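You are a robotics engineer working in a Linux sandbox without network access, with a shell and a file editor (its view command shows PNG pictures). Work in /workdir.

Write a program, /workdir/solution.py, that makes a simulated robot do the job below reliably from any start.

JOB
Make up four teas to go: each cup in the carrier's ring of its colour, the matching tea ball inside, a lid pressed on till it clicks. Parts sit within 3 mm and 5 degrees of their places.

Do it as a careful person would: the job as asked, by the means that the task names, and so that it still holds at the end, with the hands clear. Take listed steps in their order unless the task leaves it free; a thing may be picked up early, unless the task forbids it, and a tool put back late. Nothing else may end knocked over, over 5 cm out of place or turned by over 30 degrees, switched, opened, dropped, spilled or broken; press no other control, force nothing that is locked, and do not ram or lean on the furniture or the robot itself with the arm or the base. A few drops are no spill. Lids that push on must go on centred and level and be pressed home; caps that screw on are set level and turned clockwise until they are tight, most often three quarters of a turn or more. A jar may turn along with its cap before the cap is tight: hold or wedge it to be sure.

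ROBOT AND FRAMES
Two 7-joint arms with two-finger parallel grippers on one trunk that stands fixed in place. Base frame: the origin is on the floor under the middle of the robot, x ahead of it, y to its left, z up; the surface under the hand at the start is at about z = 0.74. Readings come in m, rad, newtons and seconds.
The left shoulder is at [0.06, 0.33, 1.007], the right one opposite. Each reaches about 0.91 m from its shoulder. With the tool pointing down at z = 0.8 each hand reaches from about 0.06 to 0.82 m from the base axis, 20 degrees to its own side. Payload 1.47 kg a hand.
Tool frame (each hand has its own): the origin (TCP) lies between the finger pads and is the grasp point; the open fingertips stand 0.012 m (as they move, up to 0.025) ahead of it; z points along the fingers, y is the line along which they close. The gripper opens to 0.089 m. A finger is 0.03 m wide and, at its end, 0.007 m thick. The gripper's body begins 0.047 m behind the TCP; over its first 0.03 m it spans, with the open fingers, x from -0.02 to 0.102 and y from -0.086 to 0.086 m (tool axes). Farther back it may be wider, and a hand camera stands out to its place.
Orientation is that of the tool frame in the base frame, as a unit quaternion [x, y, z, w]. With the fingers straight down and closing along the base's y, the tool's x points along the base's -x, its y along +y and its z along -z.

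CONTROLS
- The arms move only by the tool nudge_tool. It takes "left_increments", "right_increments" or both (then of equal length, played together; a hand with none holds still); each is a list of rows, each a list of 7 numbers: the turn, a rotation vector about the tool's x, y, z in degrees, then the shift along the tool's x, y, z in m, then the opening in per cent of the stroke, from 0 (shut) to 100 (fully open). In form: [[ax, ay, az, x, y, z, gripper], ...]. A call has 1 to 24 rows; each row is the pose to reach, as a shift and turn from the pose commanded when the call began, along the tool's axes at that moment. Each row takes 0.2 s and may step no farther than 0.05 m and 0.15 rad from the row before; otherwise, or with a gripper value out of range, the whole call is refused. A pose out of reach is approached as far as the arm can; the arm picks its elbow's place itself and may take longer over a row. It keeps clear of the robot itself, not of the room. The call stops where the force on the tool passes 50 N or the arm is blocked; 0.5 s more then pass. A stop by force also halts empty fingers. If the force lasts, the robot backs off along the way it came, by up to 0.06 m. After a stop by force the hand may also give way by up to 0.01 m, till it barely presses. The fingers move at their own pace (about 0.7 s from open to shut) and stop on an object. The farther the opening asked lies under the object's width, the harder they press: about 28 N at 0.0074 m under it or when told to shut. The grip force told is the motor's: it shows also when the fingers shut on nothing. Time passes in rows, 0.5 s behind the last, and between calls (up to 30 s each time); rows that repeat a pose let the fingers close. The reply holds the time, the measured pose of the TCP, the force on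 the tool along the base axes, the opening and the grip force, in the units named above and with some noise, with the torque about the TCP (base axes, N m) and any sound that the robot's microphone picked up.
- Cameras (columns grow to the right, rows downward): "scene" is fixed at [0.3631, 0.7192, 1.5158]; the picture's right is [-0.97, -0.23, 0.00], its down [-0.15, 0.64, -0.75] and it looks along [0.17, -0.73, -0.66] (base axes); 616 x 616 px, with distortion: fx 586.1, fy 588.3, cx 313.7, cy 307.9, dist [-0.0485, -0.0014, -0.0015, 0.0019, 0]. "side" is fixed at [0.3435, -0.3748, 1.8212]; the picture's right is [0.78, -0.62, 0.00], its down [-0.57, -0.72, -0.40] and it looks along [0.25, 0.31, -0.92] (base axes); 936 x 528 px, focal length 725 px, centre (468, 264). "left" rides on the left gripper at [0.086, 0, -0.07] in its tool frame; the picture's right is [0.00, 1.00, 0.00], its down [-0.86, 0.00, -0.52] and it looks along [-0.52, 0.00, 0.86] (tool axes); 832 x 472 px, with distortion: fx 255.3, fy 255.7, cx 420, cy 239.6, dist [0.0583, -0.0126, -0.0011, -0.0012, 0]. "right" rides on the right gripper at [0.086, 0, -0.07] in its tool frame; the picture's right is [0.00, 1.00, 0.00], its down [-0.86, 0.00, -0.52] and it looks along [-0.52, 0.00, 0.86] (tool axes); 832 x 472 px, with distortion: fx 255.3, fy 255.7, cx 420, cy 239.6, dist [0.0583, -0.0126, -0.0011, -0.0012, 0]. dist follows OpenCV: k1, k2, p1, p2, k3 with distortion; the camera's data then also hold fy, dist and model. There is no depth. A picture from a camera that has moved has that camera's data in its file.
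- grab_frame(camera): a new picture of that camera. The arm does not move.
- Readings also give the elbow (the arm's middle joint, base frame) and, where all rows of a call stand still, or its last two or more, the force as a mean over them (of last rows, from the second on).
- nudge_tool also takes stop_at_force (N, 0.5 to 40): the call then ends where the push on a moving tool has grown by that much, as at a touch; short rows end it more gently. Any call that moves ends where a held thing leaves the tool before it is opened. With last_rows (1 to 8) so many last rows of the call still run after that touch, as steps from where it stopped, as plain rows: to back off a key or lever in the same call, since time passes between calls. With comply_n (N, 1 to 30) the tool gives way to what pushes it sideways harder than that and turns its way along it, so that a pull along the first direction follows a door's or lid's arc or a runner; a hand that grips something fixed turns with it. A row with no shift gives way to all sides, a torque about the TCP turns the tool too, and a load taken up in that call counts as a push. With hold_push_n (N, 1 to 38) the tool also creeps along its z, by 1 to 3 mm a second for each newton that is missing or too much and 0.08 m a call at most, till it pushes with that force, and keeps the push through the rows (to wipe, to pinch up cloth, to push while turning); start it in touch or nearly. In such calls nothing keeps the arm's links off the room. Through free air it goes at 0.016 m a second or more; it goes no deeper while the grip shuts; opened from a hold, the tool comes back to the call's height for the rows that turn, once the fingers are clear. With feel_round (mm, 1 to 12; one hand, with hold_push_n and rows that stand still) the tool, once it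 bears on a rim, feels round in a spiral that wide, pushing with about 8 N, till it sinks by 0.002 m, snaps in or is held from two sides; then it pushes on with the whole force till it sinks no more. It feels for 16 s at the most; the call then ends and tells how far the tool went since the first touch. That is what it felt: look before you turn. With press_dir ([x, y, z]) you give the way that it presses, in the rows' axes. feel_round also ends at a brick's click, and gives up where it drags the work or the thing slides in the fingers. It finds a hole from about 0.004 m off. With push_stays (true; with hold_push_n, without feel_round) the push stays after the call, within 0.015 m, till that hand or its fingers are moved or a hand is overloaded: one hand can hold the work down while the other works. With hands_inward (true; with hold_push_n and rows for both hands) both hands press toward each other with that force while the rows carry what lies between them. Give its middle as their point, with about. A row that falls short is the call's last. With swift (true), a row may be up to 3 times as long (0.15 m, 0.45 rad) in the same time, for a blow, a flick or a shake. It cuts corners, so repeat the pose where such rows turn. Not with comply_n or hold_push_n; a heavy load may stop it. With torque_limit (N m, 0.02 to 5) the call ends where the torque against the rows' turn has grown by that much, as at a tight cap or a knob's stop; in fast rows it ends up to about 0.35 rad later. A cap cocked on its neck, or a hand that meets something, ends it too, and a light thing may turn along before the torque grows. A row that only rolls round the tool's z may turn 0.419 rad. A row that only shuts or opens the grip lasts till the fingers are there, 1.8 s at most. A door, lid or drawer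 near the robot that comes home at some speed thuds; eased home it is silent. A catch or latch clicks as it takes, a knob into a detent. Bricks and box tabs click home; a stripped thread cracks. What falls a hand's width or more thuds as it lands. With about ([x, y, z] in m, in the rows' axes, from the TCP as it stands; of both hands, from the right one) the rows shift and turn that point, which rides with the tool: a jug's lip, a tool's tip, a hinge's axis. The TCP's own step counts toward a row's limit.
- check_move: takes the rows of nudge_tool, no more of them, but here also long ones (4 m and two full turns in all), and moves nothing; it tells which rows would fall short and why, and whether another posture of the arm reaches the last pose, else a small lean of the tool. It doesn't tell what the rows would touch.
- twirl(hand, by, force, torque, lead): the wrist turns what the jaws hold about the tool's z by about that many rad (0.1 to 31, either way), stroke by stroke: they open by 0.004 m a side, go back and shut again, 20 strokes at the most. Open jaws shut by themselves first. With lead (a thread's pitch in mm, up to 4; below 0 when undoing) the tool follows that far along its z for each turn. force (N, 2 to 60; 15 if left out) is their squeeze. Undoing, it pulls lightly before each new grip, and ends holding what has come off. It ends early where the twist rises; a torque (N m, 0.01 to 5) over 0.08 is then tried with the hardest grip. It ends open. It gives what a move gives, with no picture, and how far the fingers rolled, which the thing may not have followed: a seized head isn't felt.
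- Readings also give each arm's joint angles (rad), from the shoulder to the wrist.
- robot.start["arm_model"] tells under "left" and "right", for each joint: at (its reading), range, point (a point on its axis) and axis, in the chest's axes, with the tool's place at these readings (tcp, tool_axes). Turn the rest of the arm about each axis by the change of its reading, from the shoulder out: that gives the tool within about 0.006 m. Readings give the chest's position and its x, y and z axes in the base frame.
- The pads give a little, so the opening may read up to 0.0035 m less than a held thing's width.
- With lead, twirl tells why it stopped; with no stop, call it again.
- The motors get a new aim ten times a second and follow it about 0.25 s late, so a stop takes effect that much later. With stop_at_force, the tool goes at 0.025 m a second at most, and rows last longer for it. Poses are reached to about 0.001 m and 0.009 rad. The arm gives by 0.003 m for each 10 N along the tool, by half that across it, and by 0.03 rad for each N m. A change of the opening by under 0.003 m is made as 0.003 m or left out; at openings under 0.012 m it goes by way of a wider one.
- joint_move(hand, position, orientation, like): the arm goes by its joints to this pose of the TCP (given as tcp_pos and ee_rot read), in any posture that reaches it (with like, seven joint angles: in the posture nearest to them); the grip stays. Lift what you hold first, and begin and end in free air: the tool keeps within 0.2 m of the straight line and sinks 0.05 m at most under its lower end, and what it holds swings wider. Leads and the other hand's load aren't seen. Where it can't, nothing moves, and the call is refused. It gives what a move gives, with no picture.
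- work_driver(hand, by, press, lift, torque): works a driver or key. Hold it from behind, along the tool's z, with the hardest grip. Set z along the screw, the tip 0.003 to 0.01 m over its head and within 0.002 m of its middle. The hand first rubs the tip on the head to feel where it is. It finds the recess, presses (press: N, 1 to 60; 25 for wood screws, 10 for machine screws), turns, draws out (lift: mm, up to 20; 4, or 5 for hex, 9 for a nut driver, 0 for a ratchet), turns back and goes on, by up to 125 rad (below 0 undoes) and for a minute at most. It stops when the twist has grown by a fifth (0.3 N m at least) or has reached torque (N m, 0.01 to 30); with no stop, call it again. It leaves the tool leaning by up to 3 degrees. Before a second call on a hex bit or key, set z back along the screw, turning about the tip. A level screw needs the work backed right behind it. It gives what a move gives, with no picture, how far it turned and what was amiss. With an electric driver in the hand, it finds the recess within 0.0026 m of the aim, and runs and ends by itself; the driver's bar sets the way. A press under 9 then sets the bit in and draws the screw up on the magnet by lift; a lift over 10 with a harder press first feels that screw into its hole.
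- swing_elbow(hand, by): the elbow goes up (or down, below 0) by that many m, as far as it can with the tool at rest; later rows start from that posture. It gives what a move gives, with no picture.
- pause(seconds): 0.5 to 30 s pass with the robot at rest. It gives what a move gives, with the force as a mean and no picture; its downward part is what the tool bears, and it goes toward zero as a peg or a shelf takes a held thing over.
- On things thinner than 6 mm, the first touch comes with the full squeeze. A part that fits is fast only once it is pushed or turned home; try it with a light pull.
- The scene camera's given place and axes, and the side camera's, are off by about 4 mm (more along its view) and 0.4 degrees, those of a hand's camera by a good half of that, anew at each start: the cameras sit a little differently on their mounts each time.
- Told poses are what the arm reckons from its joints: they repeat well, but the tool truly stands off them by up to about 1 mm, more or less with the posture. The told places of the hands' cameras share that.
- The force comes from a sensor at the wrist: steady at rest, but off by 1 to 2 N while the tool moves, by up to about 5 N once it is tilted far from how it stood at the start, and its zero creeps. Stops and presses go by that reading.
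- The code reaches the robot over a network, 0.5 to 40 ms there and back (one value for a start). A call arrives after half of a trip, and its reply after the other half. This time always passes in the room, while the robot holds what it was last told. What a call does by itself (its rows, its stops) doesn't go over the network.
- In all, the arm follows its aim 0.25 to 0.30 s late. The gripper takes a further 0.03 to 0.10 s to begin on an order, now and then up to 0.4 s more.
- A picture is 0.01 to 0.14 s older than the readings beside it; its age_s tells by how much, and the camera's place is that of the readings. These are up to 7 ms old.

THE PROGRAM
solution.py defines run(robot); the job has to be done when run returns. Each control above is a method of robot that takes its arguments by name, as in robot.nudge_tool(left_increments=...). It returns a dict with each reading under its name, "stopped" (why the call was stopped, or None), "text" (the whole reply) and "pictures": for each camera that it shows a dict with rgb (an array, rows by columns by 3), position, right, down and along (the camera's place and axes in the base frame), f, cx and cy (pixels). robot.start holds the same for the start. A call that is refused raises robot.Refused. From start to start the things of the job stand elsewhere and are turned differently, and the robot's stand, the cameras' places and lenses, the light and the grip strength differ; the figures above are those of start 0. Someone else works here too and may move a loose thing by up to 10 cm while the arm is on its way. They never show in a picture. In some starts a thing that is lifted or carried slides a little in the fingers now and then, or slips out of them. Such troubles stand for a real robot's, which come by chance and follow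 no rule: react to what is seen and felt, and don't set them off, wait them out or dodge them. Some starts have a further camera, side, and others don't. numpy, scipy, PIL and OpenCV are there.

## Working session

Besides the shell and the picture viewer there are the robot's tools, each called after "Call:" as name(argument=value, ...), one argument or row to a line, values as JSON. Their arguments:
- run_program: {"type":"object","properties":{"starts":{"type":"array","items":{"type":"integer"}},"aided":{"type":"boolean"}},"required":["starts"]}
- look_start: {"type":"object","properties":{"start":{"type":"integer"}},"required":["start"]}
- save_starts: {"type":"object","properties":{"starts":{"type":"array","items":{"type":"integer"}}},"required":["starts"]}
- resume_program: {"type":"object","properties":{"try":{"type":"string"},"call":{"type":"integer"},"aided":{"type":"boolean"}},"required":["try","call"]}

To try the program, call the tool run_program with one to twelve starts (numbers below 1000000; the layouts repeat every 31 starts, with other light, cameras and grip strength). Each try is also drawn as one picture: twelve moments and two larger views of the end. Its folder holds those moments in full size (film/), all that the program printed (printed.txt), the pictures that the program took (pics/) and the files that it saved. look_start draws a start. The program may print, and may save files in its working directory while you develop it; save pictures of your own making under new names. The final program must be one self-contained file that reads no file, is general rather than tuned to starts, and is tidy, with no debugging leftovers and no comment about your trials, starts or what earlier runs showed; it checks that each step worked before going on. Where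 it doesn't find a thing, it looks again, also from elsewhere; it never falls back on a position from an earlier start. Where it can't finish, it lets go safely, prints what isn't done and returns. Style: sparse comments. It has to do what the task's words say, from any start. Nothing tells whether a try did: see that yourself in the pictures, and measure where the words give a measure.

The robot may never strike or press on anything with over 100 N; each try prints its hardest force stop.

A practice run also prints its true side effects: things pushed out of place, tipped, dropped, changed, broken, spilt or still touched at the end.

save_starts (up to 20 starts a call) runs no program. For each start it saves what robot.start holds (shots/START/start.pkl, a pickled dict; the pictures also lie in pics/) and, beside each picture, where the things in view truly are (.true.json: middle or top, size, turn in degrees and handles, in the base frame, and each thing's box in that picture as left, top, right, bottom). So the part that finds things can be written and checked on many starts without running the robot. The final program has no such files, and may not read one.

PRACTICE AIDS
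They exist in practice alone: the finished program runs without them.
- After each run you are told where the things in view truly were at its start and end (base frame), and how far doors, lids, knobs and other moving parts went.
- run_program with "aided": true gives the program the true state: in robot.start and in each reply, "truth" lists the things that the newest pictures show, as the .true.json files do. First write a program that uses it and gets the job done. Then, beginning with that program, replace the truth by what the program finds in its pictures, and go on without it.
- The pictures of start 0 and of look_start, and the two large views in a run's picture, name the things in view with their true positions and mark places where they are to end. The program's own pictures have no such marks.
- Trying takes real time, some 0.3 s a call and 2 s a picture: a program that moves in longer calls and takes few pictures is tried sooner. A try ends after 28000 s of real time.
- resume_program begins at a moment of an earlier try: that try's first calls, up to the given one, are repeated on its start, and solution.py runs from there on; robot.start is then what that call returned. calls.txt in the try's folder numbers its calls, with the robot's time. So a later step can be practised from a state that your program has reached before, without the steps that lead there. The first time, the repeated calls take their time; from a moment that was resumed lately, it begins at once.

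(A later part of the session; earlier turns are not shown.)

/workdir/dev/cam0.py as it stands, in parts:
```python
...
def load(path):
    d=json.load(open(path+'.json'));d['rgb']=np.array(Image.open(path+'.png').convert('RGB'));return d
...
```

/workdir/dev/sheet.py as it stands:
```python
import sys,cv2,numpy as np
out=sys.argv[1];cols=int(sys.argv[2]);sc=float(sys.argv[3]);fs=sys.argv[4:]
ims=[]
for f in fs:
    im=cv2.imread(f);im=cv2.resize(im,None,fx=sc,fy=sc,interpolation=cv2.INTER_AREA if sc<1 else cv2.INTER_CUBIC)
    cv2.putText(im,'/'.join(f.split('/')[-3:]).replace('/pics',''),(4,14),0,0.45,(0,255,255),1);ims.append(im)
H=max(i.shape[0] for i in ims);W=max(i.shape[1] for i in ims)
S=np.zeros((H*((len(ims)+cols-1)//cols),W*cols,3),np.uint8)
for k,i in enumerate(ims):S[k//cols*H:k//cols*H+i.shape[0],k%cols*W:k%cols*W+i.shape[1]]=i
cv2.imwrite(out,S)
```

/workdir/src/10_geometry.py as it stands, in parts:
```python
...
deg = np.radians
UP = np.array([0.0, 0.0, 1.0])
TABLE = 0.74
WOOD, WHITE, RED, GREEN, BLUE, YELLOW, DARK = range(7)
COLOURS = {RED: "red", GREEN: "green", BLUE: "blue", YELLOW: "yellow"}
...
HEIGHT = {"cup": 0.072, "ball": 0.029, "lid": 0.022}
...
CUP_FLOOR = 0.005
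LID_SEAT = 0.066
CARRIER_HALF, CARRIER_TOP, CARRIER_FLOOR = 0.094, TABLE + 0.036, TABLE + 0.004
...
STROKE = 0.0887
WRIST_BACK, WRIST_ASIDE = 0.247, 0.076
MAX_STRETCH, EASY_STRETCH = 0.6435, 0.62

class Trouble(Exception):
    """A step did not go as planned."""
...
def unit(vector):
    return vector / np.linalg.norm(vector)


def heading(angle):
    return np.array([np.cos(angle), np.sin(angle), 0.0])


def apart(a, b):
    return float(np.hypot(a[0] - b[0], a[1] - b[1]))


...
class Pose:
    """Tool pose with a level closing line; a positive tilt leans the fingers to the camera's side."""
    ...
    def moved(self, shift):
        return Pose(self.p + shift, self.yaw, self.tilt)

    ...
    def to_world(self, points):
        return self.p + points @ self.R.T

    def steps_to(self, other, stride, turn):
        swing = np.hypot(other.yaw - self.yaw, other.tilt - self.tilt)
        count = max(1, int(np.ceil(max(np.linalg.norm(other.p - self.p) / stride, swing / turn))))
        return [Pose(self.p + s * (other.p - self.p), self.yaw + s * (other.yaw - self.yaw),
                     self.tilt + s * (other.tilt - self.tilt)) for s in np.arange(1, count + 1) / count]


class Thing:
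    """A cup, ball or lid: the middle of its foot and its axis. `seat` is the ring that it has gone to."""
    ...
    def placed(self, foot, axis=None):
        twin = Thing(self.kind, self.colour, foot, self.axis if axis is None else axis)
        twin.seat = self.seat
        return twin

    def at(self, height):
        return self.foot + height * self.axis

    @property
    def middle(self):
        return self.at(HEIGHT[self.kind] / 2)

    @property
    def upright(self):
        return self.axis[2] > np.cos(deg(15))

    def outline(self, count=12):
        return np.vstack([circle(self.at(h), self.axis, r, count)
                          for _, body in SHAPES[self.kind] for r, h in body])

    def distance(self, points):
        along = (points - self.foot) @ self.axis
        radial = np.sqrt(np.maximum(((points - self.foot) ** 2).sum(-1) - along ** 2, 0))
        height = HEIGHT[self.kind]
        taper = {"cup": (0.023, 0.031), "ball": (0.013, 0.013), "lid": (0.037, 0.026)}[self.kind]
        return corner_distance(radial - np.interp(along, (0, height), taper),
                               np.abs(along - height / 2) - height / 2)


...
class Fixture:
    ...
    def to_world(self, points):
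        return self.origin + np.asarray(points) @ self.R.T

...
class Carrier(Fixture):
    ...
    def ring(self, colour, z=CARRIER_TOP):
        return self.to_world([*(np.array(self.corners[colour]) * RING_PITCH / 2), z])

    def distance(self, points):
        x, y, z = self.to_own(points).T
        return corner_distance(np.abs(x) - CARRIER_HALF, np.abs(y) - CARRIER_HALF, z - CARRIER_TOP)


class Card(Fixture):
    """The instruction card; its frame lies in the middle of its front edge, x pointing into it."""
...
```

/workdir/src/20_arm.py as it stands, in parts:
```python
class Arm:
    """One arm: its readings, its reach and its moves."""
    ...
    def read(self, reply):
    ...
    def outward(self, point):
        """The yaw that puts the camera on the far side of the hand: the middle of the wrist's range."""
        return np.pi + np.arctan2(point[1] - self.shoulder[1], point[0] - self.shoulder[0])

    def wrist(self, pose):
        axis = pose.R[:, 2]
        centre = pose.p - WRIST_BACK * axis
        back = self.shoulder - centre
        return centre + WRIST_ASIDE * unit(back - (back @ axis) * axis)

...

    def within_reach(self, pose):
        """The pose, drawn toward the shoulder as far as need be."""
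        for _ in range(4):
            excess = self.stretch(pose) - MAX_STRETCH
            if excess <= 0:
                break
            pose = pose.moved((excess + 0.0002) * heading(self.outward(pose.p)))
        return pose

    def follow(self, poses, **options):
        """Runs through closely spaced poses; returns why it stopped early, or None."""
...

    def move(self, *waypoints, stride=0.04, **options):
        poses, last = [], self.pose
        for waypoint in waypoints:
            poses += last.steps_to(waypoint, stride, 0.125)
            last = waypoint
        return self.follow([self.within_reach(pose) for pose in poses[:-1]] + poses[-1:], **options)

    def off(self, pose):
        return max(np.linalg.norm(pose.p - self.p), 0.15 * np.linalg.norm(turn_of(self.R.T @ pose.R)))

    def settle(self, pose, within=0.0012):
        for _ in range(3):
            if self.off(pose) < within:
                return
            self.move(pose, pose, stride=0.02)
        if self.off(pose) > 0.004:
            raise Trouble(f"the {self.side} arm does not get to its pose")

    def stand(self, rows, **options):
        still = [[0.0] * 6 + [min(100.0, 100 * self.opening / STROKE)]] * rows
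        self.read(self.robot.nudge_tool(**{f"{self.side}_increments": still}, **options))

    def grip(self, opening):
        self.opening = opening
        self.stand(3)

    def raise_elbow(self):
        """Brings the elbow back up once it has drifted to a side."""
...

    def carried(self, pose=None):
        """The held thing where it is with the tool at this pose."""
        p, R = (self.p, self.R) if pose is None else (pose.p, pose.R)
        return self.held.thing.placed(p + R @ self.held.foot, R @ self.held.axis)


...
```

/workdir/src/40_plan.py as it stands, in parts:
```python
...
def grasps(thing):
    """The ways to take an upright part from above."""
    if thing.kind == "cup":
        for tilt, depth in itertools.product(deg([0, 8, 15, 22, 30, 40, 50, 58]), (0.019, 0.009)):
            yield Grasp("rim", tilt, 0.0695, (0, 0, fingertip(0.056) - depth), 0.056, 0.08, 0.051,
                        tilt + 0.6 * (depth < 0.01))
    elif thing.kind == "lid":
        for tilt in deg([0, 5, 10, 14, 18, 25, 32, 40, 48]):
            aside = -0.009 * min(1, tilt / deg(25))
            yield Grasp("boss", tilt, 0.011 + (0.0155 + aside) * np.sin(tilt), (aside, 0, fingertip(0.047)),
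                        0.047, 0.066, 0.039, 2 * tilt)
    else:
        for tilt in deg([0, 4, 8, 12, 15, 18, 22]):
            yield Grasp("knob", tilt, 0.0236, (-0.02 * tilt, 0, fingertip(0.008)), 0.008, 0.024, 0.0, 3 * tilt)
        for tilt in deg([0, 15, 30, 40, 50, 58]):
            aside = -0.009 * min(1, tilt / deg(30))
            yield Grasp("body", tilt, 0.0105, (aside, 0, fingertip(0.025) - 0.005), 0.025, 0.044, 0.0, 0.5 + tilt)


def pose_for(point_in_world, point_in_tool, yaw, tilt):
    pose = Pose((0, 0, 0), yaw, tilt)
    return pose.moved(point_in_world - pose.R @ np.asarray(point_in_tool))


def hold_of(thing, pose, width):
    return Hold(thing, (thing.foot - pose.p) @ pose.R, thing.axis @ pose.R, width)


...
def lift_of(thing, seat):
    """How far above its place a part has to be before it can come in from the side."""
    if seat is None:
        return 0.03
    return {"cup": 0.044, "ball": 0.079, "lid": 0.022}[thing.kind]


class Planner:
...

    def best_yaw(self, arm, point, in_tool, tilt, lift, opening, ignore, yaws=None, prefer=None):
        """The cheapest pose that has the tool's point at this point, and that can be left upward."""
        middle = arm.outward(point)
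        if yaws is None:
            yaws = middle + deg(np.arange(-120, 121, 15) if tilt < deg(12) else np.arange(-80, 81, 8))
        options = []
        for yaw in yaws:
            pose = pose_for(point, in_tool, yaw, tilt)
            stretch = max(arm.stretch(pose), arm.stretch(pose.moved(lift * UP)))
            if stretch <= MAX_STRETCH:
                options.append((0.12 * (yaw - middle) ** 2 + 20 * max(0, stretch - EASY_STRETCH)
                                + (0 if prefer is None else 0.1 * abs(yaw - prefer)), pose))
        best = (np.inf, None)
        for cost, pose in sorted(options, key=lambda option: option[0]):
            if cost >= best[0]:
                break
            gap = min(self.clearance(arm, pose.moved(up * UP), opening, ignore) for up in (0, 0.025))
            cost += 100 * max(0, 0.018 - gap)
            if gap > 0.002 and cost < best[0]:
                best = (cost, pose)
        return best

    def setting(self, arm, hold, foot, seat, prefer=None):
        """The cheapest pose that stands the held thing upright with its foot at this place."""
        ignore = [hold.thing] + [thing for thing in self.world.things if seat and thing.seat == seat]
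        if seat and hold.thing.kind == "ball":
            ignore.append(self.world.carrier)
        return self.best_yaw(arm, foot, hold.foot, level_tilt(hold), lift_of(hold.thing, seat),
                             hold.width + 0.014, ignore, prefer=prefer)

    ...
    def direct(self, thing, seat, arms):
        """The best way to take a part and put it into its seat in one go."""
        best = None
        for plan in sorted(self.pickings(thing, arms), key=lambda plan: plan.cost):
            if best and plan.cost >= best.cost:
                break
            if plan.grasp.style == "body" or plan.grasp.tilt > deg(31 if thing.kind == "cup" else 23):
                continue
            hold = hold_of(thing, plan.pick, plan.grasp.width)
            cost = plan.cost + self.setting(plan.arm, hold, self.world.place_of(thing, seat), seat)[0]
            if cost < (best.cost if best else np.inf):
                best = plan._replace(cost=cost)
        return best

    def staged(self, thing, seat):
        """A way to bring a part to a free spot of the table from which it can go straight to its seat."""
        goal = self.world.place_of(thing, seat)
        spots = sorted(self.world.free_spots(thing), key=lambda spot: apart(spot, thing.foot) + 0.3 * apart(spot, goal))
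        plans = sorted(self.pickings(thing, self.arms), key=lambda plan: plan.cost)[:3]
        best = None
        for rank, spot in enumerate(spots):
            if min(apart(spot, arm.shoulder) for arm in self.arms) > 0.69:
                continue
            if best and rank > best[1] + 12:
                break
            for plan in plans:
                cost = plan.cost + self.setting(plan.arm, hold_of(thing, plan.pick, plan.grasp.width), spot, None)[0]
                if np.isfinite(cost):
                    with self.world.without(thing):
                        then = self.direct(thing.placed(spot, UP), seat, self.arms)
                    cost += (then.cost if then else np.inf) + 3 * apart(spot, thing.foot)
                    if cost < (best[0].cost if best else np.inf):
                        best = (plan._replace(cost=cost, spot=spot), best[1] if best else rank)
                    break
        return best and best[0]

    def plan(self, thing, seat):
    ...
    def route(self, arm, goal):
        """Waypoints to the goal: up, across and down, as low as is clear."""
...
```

```bash
cd /workdir && python3 - <<'E'
import re
p='src/20_arm.py';s=open(p).read()
s=s.replace('''    def within_reach(self, pose):''','''    def strain(self, pose):
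        """How near the wrist is to flipping over: it must not bend sideways while it is straight or bent back."""
        line = self.wrist(pose) - self.shoulder
        length, out = np.linalg.norm(line), unit(line * [1, 1, 0])
        spread = np.arccos(min(1.0, (FOREARM ** 2 + length ** 2 - UPPER_ARM ** 2) / (2 * FOREARM * length)))
        pitch = np.arcsin(line[2] / length) - spread - FOREARM_KINK
        bend = pose.R[:, 2] @ (np.sin(pitch) * out - np.cos(pitch) * UP)
        sideways = abs(pose.R[:, 2] @ np.cross(UP, out))
        return max(0.0, sideways - 0.12 - 1.2 * max(0.0, bend)) + 0.5 * max(0.0, -bend - 0.4)

    def within_reach(self, pose):''')
s=s.replace('''    def move(self, *waypoints, stride=0.04, **options):
        poses, last = [], self.pose
        for waypoint in waypoints:
            poses += last.steps_to(waypoint, stride, 0.125)
            last = waypoint
        return self.follow([self.within_reach(pose) for pose in poses[:-1]] + poses[-1:], **options)
''','''    def move(self, *waypoints, stride=0.04, rest=0, **options):
        poses, last = [], self.pose
        for waypoint in waypoints:
            poses += last.steps_to(waypoint, stride, 0.125)
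            last = waypoint
        return self.follow([self.within_reach(pose) for pose in poses[:-1]] + poses[-1:] * (1 + rest), **options)
''')
s=s.replace('''        for _ in range(3):
            if self.off(pose) < within:
                return
            self.move(pose, pose, stride=0.02)
''','''        for _ in range(2):
            if self.off(pose) < within:
                return
            self.move(pose, stride=0.02, rest=1)
''')
s=s.replace('''    def carried(self, pose=None):''','''    @property
    def twisted(self):
        return abs(self.joints[4]) > deg(100) or self.joints[5] < deg(-55)

    def reposture(self, pose, joints):
        try:
            self.read(self.robot.joint_move(hand=self.side, position=pose.p.tolist(), like=joints.tolist(),
                                            orientation=Rotation.from_matrix(pose.R).as_quat().tolist()))
        except self.robot.Refused as refusal:
            raise Trouble(f"the {self.side} arm cannot unwind: {refusal}") from refusal

    @property
    def gripping(self):
        return self.width > self.opening + 0.0012 and self.squeeze > 2

    def carried(self, pose=None):''')
open(p,'w').write(s)
p='src/10_geometry.py';s=open(p).read()
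s=s.replace('''MAX_STRETCH,''','''UPPER_ARM, FOREARM, FOREARM_KINK = 0.2977, 0.3512, deg(12.75)
MAX_STRETCH,''')
open(p,'w').write(s)
p='src/40_plan.py';s=open(p).read()
s=s.replace('''deg([0, 8, 15, 22, 30, 40, 50, 58])''','''deg([0, 8, 15, 22, 30, 37, 44, 50, 58])''')
s=s.replace('''deg([0, 4, 8, 12, 15, 18, 22])''','''deg([0, 4, 8, 10, 12, 14, 16, 19, 22, 26])''').replace("0.024, 0.0, 3 * tilt)","0.024, 0.0, 5 * tilt)")
s=s.replace('''deg([0, 15, 30, 40, 50, 58])''','''deg([0, 15, 25, 32, 39, 45, 51, 58])''')
s=s.replace('''    def best_yaw(self, arm, point, in_tool, tilt, lift, opening, ignore, yaws=None, prefer=None):''','''    def best_yaw(self, arm, point, in_tool, tilt, lift, opening, ignore, yaws=None, after=None):''')
s=s.replace('''            if stretch <= MAX_STRETCH:
                options.append((0.12 * (yaw - middle) ** 2 + 20 * max(0, stretch - EASY_STRETCH)
                                + (0 if prefer is None else 0.1 * abs(yaw - prefer)), pose))
        best = (np.inf, None)
        for cost, pose in sorted(options, key=lambda option: option[0]):
            if cost >= best[0]:
                break
''','''            if stretch <= MAX_STRETCH:
                options.append((0.12 * (yaw - middle) ** 2 + 15 * max(0, stretch - EASY_STRETCH)
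                                + (0.1 * abs(yaw - after.yaw) if after else 0), pose))
        best = (np.inf, None)
        for cost, pose in sorted(options, key=lambda option: option[0]):
            if cost >= best[0]:
                break
            cost += 12 * max(arm.strain(step) for step in (after or pose).steps_to(pose, 0.06, 0.35))
            if cost >= best[0]:
                continue
''')
s=s.replace("def setting(self, arm, hold, foot, seat, prefer=None):","def setting(self, arm, hold, foot, seat, after):").replace("ignore, prefer=prefer)","ignore, after=after)")
s=s.replace("self.world.place_of(thing, seat), seat)[0]","self.world.place_of(thing, seat), seat, plan.pick)[0]")
s=s.replace('''                cost = plan.cost + self.setting(plan.arm, hold_of(thing, plan.pick, plan.grasp.width), spot, None)[0]''','''                hold = hold_of(thing, plan.pick, plan.grasp.width)
                cost = plan.cost + self.setting(plan.arm, hold, spot, None, plan.pick)[0]''')
s=s.replace('''deg(31 if thing.kind == "cup" else 23)''','''deg(31 if thing.kind == "cup" else 27)''')
s=s.replace("np.arange(-80, 81, 8)","np.arange(-84, 85, 6)")
open(p,'w').write(s)
E
cat > dev/aided_job.py <<'E'
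import contextlib, time, json
NAME={v:k for k,v in COLOURS.items()}
class World:
    def __init__(s,robot):
        s.robot=robot;s.things=[];s.carrier=None;s.card=None;s.update(robot.start['truth'])
        if not s.card: s.card=Card(s.carrier.place[0]+0.19,s.carrier.place[1],0)
    def update(s,T):
        for t in T:
            n=t['name'].split();c=np.array(t['centre'])
            if 'carrier' in n: s.carrier=Carrier(c[0],c[1],deg(t['yaw']+90),{RED:(1,1),YELLOW:(1,-1),GREEN:(-1,1),BLUE:(-1,-1)});continue
            if 'leaflet' in n: s.card=Card(c[0]-0.0965,c[1],deg(t['yaw']+90));continue
            kind=n[-1];col=NAME.get(n[0],WHITE);foot=c-UP*HEIGHT[kind]/2
            if kind not in HEIGHT: continue
            same=[x for x in s.things if x.kind==kind and x.colour==col]
            if len(same)<(4 if kind=='lid' else 1) and all(np.linalg.norm(x.foot-foot)>0.03 for x in same): s.things.append(Thing(kind,col,foot));s.things[-1].tilt=0;continue
            x=min(same,key=lambda x:np.linalg.norm(x.foot-foot))
            if np.linalg.norm(x.foot-foot)>0.0022 or abs(t['tilt']-x.tilt)>2:note('     truth differs:',x,x.foot.round(3),((foot-x.foot)*1000).round(),'tilt',t['tilt'],t['foot_top_z'],s.tag)
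            x.foot=foot;x.tilt=t['tilt']
    def obstacles(s): return s.things+[s.carrier,s.card]
    @contextlib.contextmanager
    def without(s,t):
        s.things.remove(t);yield;s.things.append(t)
    def get(s,kind,c): return [t for t in s.things if t.kind==kind and t.colour==c][0]
    def place_of(s,t,seat):
        if t.kind=='cup':return s.carrier.ring(seat,CARRIER_FLOOR)
        return s.get('cup',seat).at(CUP_FLOOR if t.kind=='ball' else LID_SEAT)
    def free_spots(s,t):
        P=np.array([(x,y,TABLE) for x in np.arange(0.42,0.8,0.03) for y in np.arange(-0.48,0.5,0.03)])
        d=np.min([b.distance(P+0.01*UP) for b in s.obstacles() if b is not t],0)
        return P[d>0.07]
def note(*a): print(*a,file=LOG,flush=True)
def run(robot):
    global LOG
    LOG=open('log.txt','w');REC=open('looks.jsonl','w')
    arms=[Arm(robot,'left'),Arm(robot,'right')];W=World(robot);P=Planner(W,arms)
    def log(a,tag): note(f'  {tag}',a.side,a.p,'yt',np.degrees([a.pose.yaw,a.pose.tilt]).round(),'w',a.width,a.squeeze,'F',a.force,'q',a.joints.round(1),(a.stopped or '')[:90],a.heard);a.heard=[]
    def look(a,tag):
        if a.held: c=a.carried();a.held.thing.foot=c.foot
        T=robot.grab_frame(camera=a.side)['truth'];W.tag=tag
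        h=a.held
        print(json.dumps(dict(tag=tag,side=a.side,p=a.p.tolist(),R=a.R.tolist(),width=a.width,truth=T,held=h and [h.thing.kind,h.thing.colour,h.foot.tolist(),h.axis.tolist()])),file=REC,flush=True)
        W.update(T)
        if a.held: a.held=a.held._replace(foot=(a.held.thing.foot-a.p)@a.R)
    def travel(a,goal):
        s=a.move(*P.route(a,goal),stride=0.03 if a.held else 0.045,rest=1)
        if s and not a.held and 'left the tool' in s: s=a.move(*P.route(a,goal),rest=1)
        if s: log(a,'STOP');raise Trouble(s)
        if a.off(goal)>0.004:log(a,'OFF')
        a.settle(goal,0.003)
    def park(a):
        p=np.array([0.36,a.sign*0.42,1.0]);g=Pose(p,a.outward(p))
        if a.off(g)>0.01:travel(a,g);a.raise_elbow()
    def bring(t,seat):
        t0=time.time();pl=P.plan(t,seat);a=pl.arm;g=pl.grasp
        note(t,COLOURS[seat],a.side,g.style,round(np.degrees(g.tilt)),round(pl.cost,2),pl.spot,'plan s',round(time.time()-t0,1))
        park([b for b in arms if b is not a][0])
        a.opening=g.opening;f0=t.foot.copy()
        travel(a,pl.pick.moved(0.04*UP));look(a,'hover')
        if apart(f0,t.foot)>0.003: log(a,'MOVED');robot.pause(seconds=1.0);look(a,'moved');return
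        pick=pose_for(t.at(g.height),g.point,pl.pick.yaw,g.tilt)
        a.settle(pick.moved(0.04*UP),0.002)
        if a.move(pick,stride=0.01,stop_at_force=4): log(a,'BUMP');a.move(pick.moved(0.04*UP));return
        look(a,'round')
        if apart(f0,t.foot)>0.005: log(a,'MOVED LATE');a.move(pick.moved(0.04*UP));look(a,'moved');return
        a.grip(g.shut);log(a,'shut')
        a.held=hold_of(t,a.pose,g.width)
        if a.move(a.pose.moved(0.02*UP),stride=0.01):log(a,'LIFT STOP')
        if not a.gripping: log(a,'NOGRIP');raise Trouble('not lifted')
        s=None if pl.spot is not None else seat
        foot=pl.spot if s is None else W.place_of(t,s)
        c,put=P.setting(a,a.held,foot,s,a.pose)
        travel(a,put.moved(lift_of(t,s)*UP));look(a,'over');log(a,'over')
        if t.foot[2]<foot[2]+0.005: raise Trouble('lost')
        foot=pl.spot if s is None else W.place_of(t,s)
        put=pose_for(foot,a.held.foot,put.yaw,put.tilt)
        a.settle(put.moved((lift_of(t,s)-0.005)*UP),0.0008)
        drop=0.025*g.tilt-0.002 if (t.kind=='ball' and s) else -0.003
        a.move(put.moved(drop*UP),stride=0.01,stop_at_force=2.5);log(a,f'down {((a.p-put.p)*1000).round(1)}')
        if not a.gripping: log(a,'NOGRIP');raise Trouble('lost going down')
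        if t.kind=='lid' and s:
            for f in (12,18,22,26,30):
                a.stand(4,hold_push_n=f,press_dir=(unit(-UP+0.28*heading(a.outward(a.p)))@a.R).tolist());h=a.heard;log(a,f'press {f} {((a.p-put.p)*1000).round(1)}')
                if h:break
            a.move(Pose(put.p+0.001*UP,put.yaw,put.tilt));log(a,'eased')
        t.foot=foot.copy();t.seat=s
        a.grip({'rim':0.076,'boss':0.062,'knob':0.013,'body':0.04}[g.style]);a.held=None
        up=a.within_reach(put.moved(max(0.05,lift_of(t,s))*UP))
        if a.move(up,stride=0.02,rest=1):log(a,'up stop');a.move(up,stride=0.02,rest=1)
        a.raise_elbow();look(a,'after')
        if s: note('   OFFSET',t,((t.foot-W.carrier.ring(s))*1000).round()[:2],'cup',((W.get('cup',s).foot-W.carrier.ring(s))*1000).round()[:2],'carrier',W.carrier.place.round(3))
    def overview(tag):
        c=W.carrier.to_world([0,0,1.04]);a=min(arms,key=lambda a:apart(a.shoulder,c))
        park([b for b in arms if b is not a][0]);a.opening=STROKE
        travel(a,a.within_reach(pose_for(c,(0.086,0,-0.07),a.outward(c),deg(15))));look(a,tag)
    for a in arms:
        park(a);look(a,'park')
    for a in arms:
        p=np.array([0.5,a.sign*0.33,1.0]);travel(a,Pose(p,a.outward(p),deg(30)));look(a,'wide');log(a,'wide')
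        c=W.carrier.to_world([0,0,CARRIER_TOP])
        for d,back in ((a.sign*65,0.125),(0,0.17),(-a.sign*65,0.125)):
            travel(a,a.within_reach(pose_for(c,(0.03,0,back),a.outward(c)+deg(d),0)));look(a,'calib');log(a,'calib')
        park(a)
    for kind in ('cup','ball','lid'):
        for c in (RED,YELLOW,GREEN,BLUE):
            for _ in range(5):
                if any(t.kind==kind and t.seat==c for t in W.things):break
                cand=[t for t in W.things if t.kind==kind and t.seat is None and t.colour in (c,WHITE) and t.tilt<15]
                if not cand:note('NO',kind,c);break
                if kind!='cup' and W.get('cup',c).seat is None:break
                t=min(cand,key=lambda t:apart(t.foot,W.carrier.ring(c)))
                try: bring(t,c)
                except Trouble as e:
                    note('TROUBLE',e)
                    for a in arms:
                        if a.held:
                            look(a,'lost');robot.pause(seconds=1.5);a.held=None;a.grip(0.08);a.move(a.within_reach(a.pose.moved(0.1*UP)),rest=1);look(a,'lost2')
        overview('inspect')
    for a in arms: park(a)
E
cat src/10* src/20* src/40* dev/aided_job.py > solution.py; python3 -c "import solution"
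```

```text
(no output)
```

Call:
run_program(
  starts=[34,37],
  aided=true,
)

```text
start 34: the program ran to its end; ended at 358 s after 237 calls; force stops 0; side effects: none; picture: runs/011_start34/film.png
truly, at the start (base frame, m): red cup middle [0.408, -0.272, 0.776], turned 82.0 degrees; red tea ball middle [0.569, 0.375, 0.754], turned 90.0 degrees; yellow cup middle [0.359, 0.027, 0.776], turned 131.0 degrees; yellow tea ball middle [0.903, -0.182, 0.754], turned 47.0 degrees; green cup middle [0.556, -0.235, 0.776], turned -102.0 degrees; green tea ball middle [0.631, 0.383, 0.754], turned 118.0 degrees; blue cup middle [0.45, 0.393, 0.776], turned 22.0 degrees; blue tea ball middle [0.551, -0.39, 0.754], turned 38.0 degrees; cup lid middle [0.444, 0.129, 0.751], turned 106.0 degrees; cup lid middle [0.777, -0.386, 0.751], turned -11.0 degrees; cup lid middle [0.593, 0.244, 0.751], turned 97.0 degrees; cup lid middle [0.677, -0.244, 0.751], turned 130.0 degrees; cup carrier middle [0.605, 0.0, 0.758], turned -90.0 degrees; leaflet middle [0.849, 0.075, 0.873], turned -86.0 degrees
truly, at the end (base frame, m): red cup middle [0.654, 0.047, 0.78], turned 90.0 degrees; yellow cup middle [0.653, -0.048, 0.78], turned 123.0 degrees; yellow tea ball middle [0.653, -0.048, 0.763], turned 26.0 degrees; green cup middle [0.559, 0.047, 0.78], turned -92.0 degrees; green tea ball middle [0.557, 0.046, 0.763], turned 112.0 degrees; blue cup middle [0.559, -0.046, 0.78], turned -26.0 degrees; blue tea ball middle [0.558, -0.045, 0.763], turned 44.0 degrees; cup lid middle [0.559, 0.047, 0.821], turned 104.0 degrees; cup lid middle [0.559, -0.046, 0.821], turned -8.0 degrees; cup lid middle [0.654, 0.047, 0.821], turned 95.0 degrees; cup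 lid middle [0.653, -0.048, 0.821], turned 131.0 degrees

start 37: the program crashed; ended at 0 s after 0 calls; force stops 0; side effects: none; picture: runs/011_start37/film.png
truly, at the start (base frame, m): red cup middle [0.609, -0.176, 0.776], turned 59.0 degrees; red tea ball middle [0.529, 0.076, 0.754], turned 90.0 degrees; yellow cup middle [0.741, 0.385, 0.776], turned -124.0 degrees; yellow tea ball middle [0.568, 0.023, 0.754], turned -125.0 degrees; green cup middle [0.733, -0.142, 0.776], turned -160.0 degrees; green tea ball middle [0.542, 0.121, 0.754], turned 91.0 degrees; blue cup middle [0.75, 0.508, 0.776], turned -66.0 degrees; blue tea ball middle [0.81, -0.356, 0.754], turned 11.0 degrees; cup lid middle [0.627, 0.271, 0.751], turned -16.0 degrees; cup lid middle [0.661, -0.292, 0.751], turned 9.0 degrees; cup lid middle [0.822, 0.27, 0.751], turned -52.0 degrees; cup lid middle [0.884, -0.261, 0.751], turned 101.0 degrees
truly, at the end (base frame, m): red cup middle [0.609, -0.176, 0.776], turned 59.0 degrees; red tea ball middle [0.529, 0.076, 0.754], turned 90.0 degrees; yellow cup middle [0.741, 0.385, 0.776], turned -124.0 degrees; yellow tea ball middle [0.568, 0.023, 0.754], turned -125.0 degrees; green cup middle [0.733, -0.142, 0.776], turned -160.0 degrees; green tea ball middle [0.542, 0.121, 0.754], turned 91.0 degrees; blue cup middle [0.75, 0.508, 0.776], turned -66.0 degrees; blue tea ball middle [0.81, -0.356, 0.754], turned 11.0 degrees; cup lid middle [0.627, 0.271, 0.751], turned -16.0 degrees; cup lid middle [0.661, -0.292, 0.751], turned 9.0 degrees; cup lid middle [0.822, 0.27, 0.751], turned -52.0 degrees; cup lid middle [0.884, -0.261, 0.751], turned 101.0 degrees
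Traceback (most recent call last):
  File "solution.py", line 575, in run
    arms=[Arm(robot,'left'),Arm(robot,'right')];W=World(robot);P=Planner(W,arms)
                                                  ~~~~~^^^^^^^
  File "solution.py", line 546, in __init__
    if not s.card: s.card=Card(s.carrier.place[0]+0.19,s.carrier.place[1],0)
                               ^^^^^^^^^^^^^^^
AttributeError: 'NoneType' object has no attribute 'place'
```

```bash
cd /workdir && cat > dev/rep.sh <<'E'
#!/bin/bash
for d in "$@"; do echo "=== $d"; sed -e 's/ q \[[^]]*\]//' -e 's/stopped in row . ([a-z]* hand): the force on the tool changed[^[]*/TOUCH/' $d/log.txt | grep -v -E '^  (shut|lifted|over|down|press|calib|wide|eased)' | cut -c1-170; done
E
dev/rep.sh runs/011_start34; grep -E 'press|eased' runs/011_start34/log.txt | cut -c1-140 | head -8
python3 - <<'E'
p='dev/aided_job.py';s=open(p).read()
s=s.replace("        if not s.card: s.card=Card(s.carrier.place[0]+0.19,s.carrier.place[1],0)\n","")
s=s.replace("    def obstacles(s): return s.things+[s.carrier,s.card]","    def obstacles(s): return s.things+[b for b in (s.carrier,s.card or (s.carrier and Card(s.carrier.place[0]+0.19,s.carrier.place[1],0))) if b]")
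s=s.replace("        c=W.carrier.to_world([0,0,CARRIER_TOP])","        if not W.carrier: W.update(robot.grab_frame(camera='scene')['truth'])\n        c=W.carrier.to_world([0,0,CARRIER_TOP])")
open(p,'w').write(s)
E
cat src/10* src/20* src/40* dev/aided_job.py > solution.py
f=($(ls runs/011_start34/pics/*.png | grep -v 000_)); python3 dev/sheet.py tmp/a.png 2 0.9 ${f[0]} ${f[1]} ${f[2]} ${f[6]} ${f[3]} ${f[4]} ${f[5]} ${f[-1]}
```

```text
=== runs/011_start34
red cup red right rim 8 0.34 None plan s 0.1
   OFFSET red cup [ 1. -1.] cup [ 1. -1.] carrier [0.605 0.    0.   ]
yellow cup yellow right rim 0 0.26 None plan s 0.1
   OFFSET yellow cup [ 0. -1.] cup [ 0. -1.] carrier [0.605 0.    0.   ]
green cup green right rim 0 0.28 None plan s 0.1
   OFFSET green cup [-1. -1.] cup [-1. -1.] carrier [0.605 0.    0.   ]
blue cup blue left rim 0 0.3 None plan s 0.1
   OFFSET blue cup [0. 0.] cup [0. 0.] carrier [0.605 0.    0.   ]
red ball red left knob 0 0.29 None plan s 0.1
   OFFSET red ball [ 1. -1.] cup [1. 0.] carrier [0.605 0.    0.   ]
yellow ball yellow right body 45 5.05 [ 0.66 -0.36  0.74] plan s 1.4
yellow ball yellow right knob 0 0.33 None plan s 0.1
   OFFSET yellow ball [ 0. -1.] cup [ 0. -1.] carrier [0.605 0.    0.   ]
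green ball green left knob 0 0.33 None plan s 0.1
   OFFSET green ball [-2. -1.] cup [0. 0.] carrier [0.605 0.    0.   ]
blue ball blue right knob 0 0.29 None plan s 0.1
   OFFSET blue ball [-1.  2.] cup [0. 0.] carrier [0.605 0.    0.   ]
lid red left boss 0 0.28 None plan s 0.0
   OFFSET lid [1. 0.] cup [1. 0.] carrier [0.605 0.    0.   ]
lid yellow right boss 0 0.32 None plan s 0.0
   OFFSET lid [ 1. -1.] cup [ 1. -1.] carrier [0.605 0.    0.   ]
lid green left boss 0 0.22 None plan s 0.1
   OFFSET lid [ 0. -1.] cup [ 0. -1.] carrier [0.605 0.    0.   ]
lid blue right boss 5 0.62 None plan s 0.0
   OFFSET lid [0. 1.] cup [0. 1.] carrier [0.606 0.    0.   ]
  press 12 [-0.4  0.   0.6] left [0.6527 0.0467 0.8448] yt [169.   1.] w 0.0483 25.5 F [-0.1 -0.2 11.3] q [-2.4 -0.8  2.6  1.3  0.4  1.1  0.
  press 18 [ 0.1 -0.1  0.1] left [0.6532 0.0466 0.8443] yt [169.   1.] w 0.0483 26.0 F [-0.8  0.6 18.2] q [-2.4 -0.8  2.6  1.3  0.4  1.1  0.
  press 22 [-0.1  0.1 -0.8] left [0.653  0.0468 0.8434] yt [169.   2.] w 0.0483 26.0 F [-0.7  0.3 21.8] q [-2.3 -0.8  2.6  1.3  0.4  1.1  0.
  eased left [0.6526 0.0471 0.8434] yt [170.   0.] w 0.0483 25.7 F [ 1.8 -0.9 18.5] q [-2.4 -0.8  2.6  1.3  0.4  1.1  0.1]  []
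  press 12 [-0.1 -0.3  0.8] right [ 0.652  -0.0471  0.8454] yt [190.   0.] w 0.0481 28.0 F [ 0.1 -0.2 11.1] q [ 0.6  0.8 -0.2  1.3  0.1  1.1
  press 18 [-0.1 -0.2 -0.5] right [ 0.652  -0.047   0.8441] yt [190.   1.] w 0.0481 27.7 F [ 0.5  0.  15.1] q [ 0.6  0.8 -0.2  1.3  0.1  1.1
  eased right [ 0.6521 -0.0463  0.8443] yt [191.  -0.] w 0.0481 27.9 F [ 0.7  0.1 14.9] q [ 0.6  0.8 -0.2  1.3  0.1  1.1  0.2]  []
  press 12 [0.4 0.1 0.9] left [0.5592 0.0463 0.8455] yt [150.   0.] w 0.0481 28.2 F [-1.8  1.2 13.7] q [-2.1 -0.6  2.5  1.8  0.4  1.  -0.3] 
```

View /workdir/tmp/a.png

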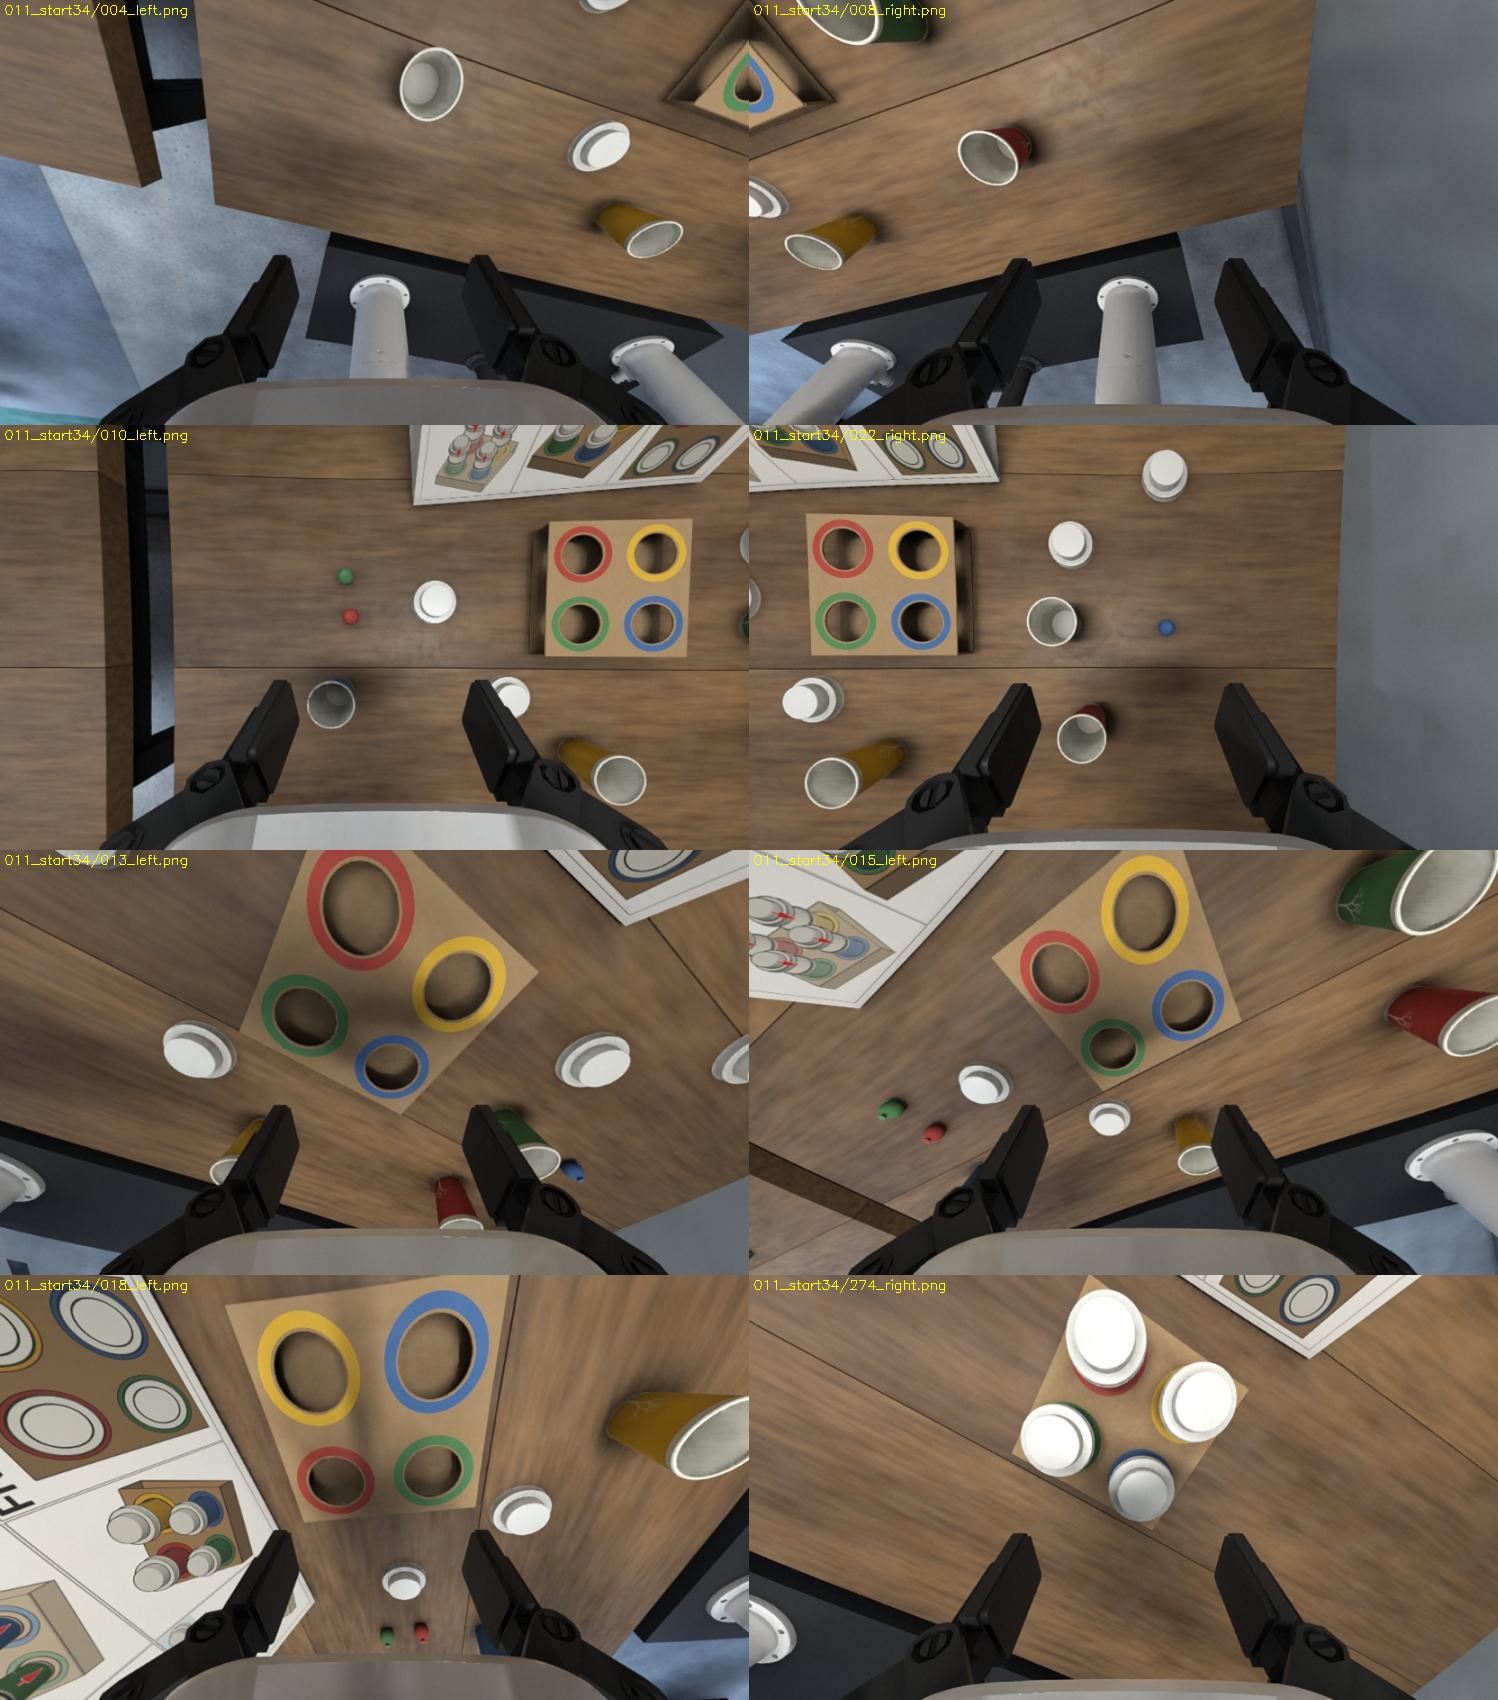

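```bash
cd /workdir && grep -E 'left' runs/011_start34/log.txt | grep -o -E '^  [a-z]+|left \[[^]]*\]|q \[[^]]*\]' | paste - - - | head -12; grep -E 'right' runs/011_start34/log.txt | grep -o -E '^  [a-z]+|right \[[^]]*\]|q \[[^]]*\]' | paste - - - | head -8; head -22 runs/011_start34/calls.txt | tr '\n' ';'; python3 -c "
import pickle,numpy as np
for s in range(20):
    d=pickle.load(open(f'shots/{s}/start.pkl','rb'));print(np.round(d['left_joint angles'],1),np.round(d['right_joint angles'],1))"
```

```text
  wide	left [0.5004 0.33   0.9996]	q [-0.1 -0.4  0.1  2.6  0.1  0.5 -0.1]
  calib	left [ 0.5801 -0.016   0.9021]	q [ 0.2  0.7  0.6  1.4 -0.4  1.2  1.4]
  calib	left [0.5796 0.0156 0.9459]	q [-0.1  0.6  0.8  1.4 -0.5  1.3  0.3]
  calib	left [0.6078 0.0299 0.9016]	q [-0.1  0.8  1.   1.4 -0.7  1.3 -0.8]
  shut	left [0.4506 0.394  0.8133]	q [-1.3  0.1  1.1  2.5 -0.1  0.6  0.1]
  over	left [ 0.5583 -0.0464  0.8604]	q [-1.9 -0.8  2.3  1.4  0.6  1.2 -0.3]
  down	left [ 0.5591 -0.0473  0.8174]	q [-1.9 -0.8  2.4  1.5  0.6  1.1 -0.4]
  shut	left [0.5686 0.3753 0.7882]	q [-2.6 -0.5  2.5  2.1  0.5  0.7 -0.3]
  over	left [0.6523 0.0462 0.8758]	q [-2.3 -0.8  2.6  1.2  0.4  1.2  0.3]
  down	left [0.6527 0.0465 0.7975]	q [-2.3 -0.9  2.6  1.3  0.5  1.1  0.3]
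  shut	left [0.6312 0.3835 0.7885]	q [-2.5 -0.8  2.3  1.8  0.7  0.9 -0.4]
  over	left [0.5575 0.046  0.876 ]	q [-1.9 -0.6  2.3  1.7  0.5  1.1  0.2]
  wide	right [ 0.4988 -0.3294  0.9996]	q [ 0.5 -0.5 -0.5  2.6 -0.5  0.5  0.4]
  calib	right [0.5804 0.0165 0.9009]	q [ 0.7  0.6 -0.2  1.4  0.1  1.1  1.1]
  calib	right [ 0.5789 -0.0161  0.9459]	q [0.5 0.5 0.  1.4 0.  1.2 0. ]
  calib	right [ 0.6087 -0.0296  0.9006]	q [ 0.4  0.6  0.2  1.4 -0.1  1.1 -1.1]
  shut	right [ 0.4085 -0.2723  0.8135]	q [ 0.2 -0.2 -0.   2.8 -0.   0.4  0. ]
  over	right [0.6519 0.0475 0.8615]	q [ 0.5  0.8  0.2  1.2 -0.2  1.   0.4]
  down	right [0.6524 0.0472 0.8177]	q [ 0.5  0.9  0.1  1.2 -0.2  0.9  0.4]
  shut	right [0.3596 0.0275 0.8133]	q [ 0.5  0.2  0.4  2.2 -0.1  0.7  0.1]
1 5.4 s nudge_tool;2 7.2 s nudge_tool;3 7.2 s grab_frame;4 12.6 s nudge_tool;5 14.3 s nudge_tool;6 14.3 s grab_frame;7 16.3 s nudge_tool;8 16.3 s grab_frame;9 19.1 s nudge_tool;10 19.1 s grab_frame;11 22.1 s nudge_tool;12 22.1 s grab_frame;13 25.1 s nudge_tool;14 25.1 s grab_frame;15 29.2 s nudge_tool;16 31.2 s nudge_tool;17 31.2 s grab_frame;18 34.0 s nudge_tool;19 34.0 s grab_frame;20 37.0 s nudge_tool;21 37.0 s grab_frame;22 39.9 s nudge_tool;[ 0.4  0.1  0.2  1.9 -0.   1.2 -2.5] [-1.1 -0.2  0.8  2.1  0.1  1.2  2.8]
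[ 0.4  0.1  0.2  1.8 -0.   1.3 -2.5] [ 1.3 -0.8 -0.7  2.2 -0.5  1.6 -2.4]
[ 1.4 -0.6 -0.8  2.1 -0.4  1.5 -2.4] [ 0.5 -0.1  0.1  1.9  0.   1.3 -2.6]
[ 0.5 -0.   0.1  1.9  0.   1.3 -2.6] [ 1.3 -0.7 -0.7  2.1 -0.5  1.6 -2.4]
[-1.1 -0.7  0.7  2.2  0.4  1.5  2.6] [ 0.1  0.1  0.4  1.8 -0.   1.2 -2.6]
[ 1.2 -0.3 -0.8  2.  -0.2  1.4 -2.6] [ 1.  -0.4 -0.4  2.  -0.1  1.5 -2.4]
[ 1.4 -0.3 -1.   2.1 -0.2  1.2 -2.6] [ 1.4 -0.5 -0.9  2.1 -0.4  1.4 -2.4]
[ 0.9 -0.3 -0.2  2.1 -0.1  1.4 -2.5] [ 1.3 -0.6 -1.2  2.1 -0.6  1.3 -2.8]
[ 0.6 -0.4 -0.3  2.1 -0.1  1.4 -2.7] [ 1.4 -0.5 -0.8  2.1 -0.4  1.4 -2.4]
[ 0.7 -0.3 -0.2  2.  -0.1  1.4 -2.7] [ 1.6 -0.7 -1.1  2.1 -0.6  1.4 -2.4]
[ 0.5 -0.1  0.   2.   0.   1.2 -2.6] [ 1.3 -0.7 -0.8  2.2 -0.4  1.5 -2.4]
[ 0.6 -0.1  0.1  1.9  0.   1.4 -2.4] [-1.  -0.5  0.8  2.   0.3  1.5  2.8]
[ 0.6 -0.1  0.1  1.8  0.   1.5 -2.4] [ 1.4 -0.5 -1.2  2.1 -0.5  1.2 -2.7]
[ 1.5 -0.6 -0.9  2.2 -0.5  1.4 -2.4] [ 0.1  0.1  0.4  1.8 -0.   1.2 -2.6]
[ 0.7 -0.3 -0.2  2.  -0.1  1.4 -2.7] [ 1.4 -0.6 -0.8  2.2 -0.4  1.5 -2.4]
[ 0.6 -0.2  0.1  1.9  0.   1.4 -2.5] [ 1.3 -0.8 -0.7  2.1 -0.5  1.7 -2.4]
[ 0.7 -0.2 -0.1  2.  -0.   1.4 -2.5] [ 1.9 -0.7 -1.6  1.8 -0.7  1.4 -2.6]
[ 0.7 -0.1  0.   1.8  0.   1.5 -2.4] [-1.6 -0.4  1.2  1.8  0.4  1.4  2.7]
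[ 0.7 -0.2 -0.2  2.  -0.1  1.3 -2.7] [ 1.3 -0.6 -0.8  2.1 -0.4  1.5 -2.4]
[ 0.6 -0.4 -0.3  2.2 -0.1  1.4 -2.7] [ 1.4 -0.5 -0.8  2.2 -0.4  1.4 -2.4]
```

```bash
cd /workdir && python3 - <<'E'
p='dev/aided_job.py';s=open(p).read()
s=s.replace("p=np.array([0.36,a.sign*0.42,1.0]);g=Pose(p,a.outward(p))\n        if a.off(g)>0.01:travel(a,g);a.raise_elbow()","p=np.array([0.44,a.sign*0.46,0.99]);g=Pose(p,a.outward(p))\n        if a.off(g)>0.01:travel(a,g)\n        if a.twisted:log(a,'TWISTED');a.reposture(g);log(a,'REPOSTURED')")
s=s.replace("        a.opening=g.opening;f0","        if a.twisted:park(a)\n        a.opening=g.opening;f0")
s=s.replace("p=np.array([0.5,a.sign*0.33,1.0]);travel(a,Pose(p,a.outward(p),deg(30)))","p=np.array([0.56,a.sign*0.3,1.0]);travel(a,Pose(p,a.outward(p),deg(42)))")
s=s.replace("a.move(Pose(put.p+0.001*UP,put.yaw,put.tilt));log","a.stand(3,hold_push_n=2,press_dir=(unit(-UP+0.28*heading(a.outward(a.p)))@a.R).tolist());log")
open(p,'w').write(s)
p='src/20_arm.py';s=open(p).read()
s=s.replace('''        return abs(self.joints[4]) > deg(100) or self.joints[5] < deg(-55)

    def reposture(self, pose, joints):
        try:
''','''        return np.abs(self.joints[[0, 2, 4]]).max() > deg(105) or self.joints[5] < deg(-55)

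    def reposture(self, pose):
        """Goes by the joints to a pose in free air, with the elbow up and the wrist unwound."""
        joints = np.array([self.sign * (np.pi - self.outward(pose.p)), -0.2, 0.0, 2.1, 0.0, 1.0, 0.0])
        try:
''')
open(p,'w').write(s)
E
cat src/10* src/20* src/40* dev/aided_job.py > solution.py
```

```text
(no output)
```

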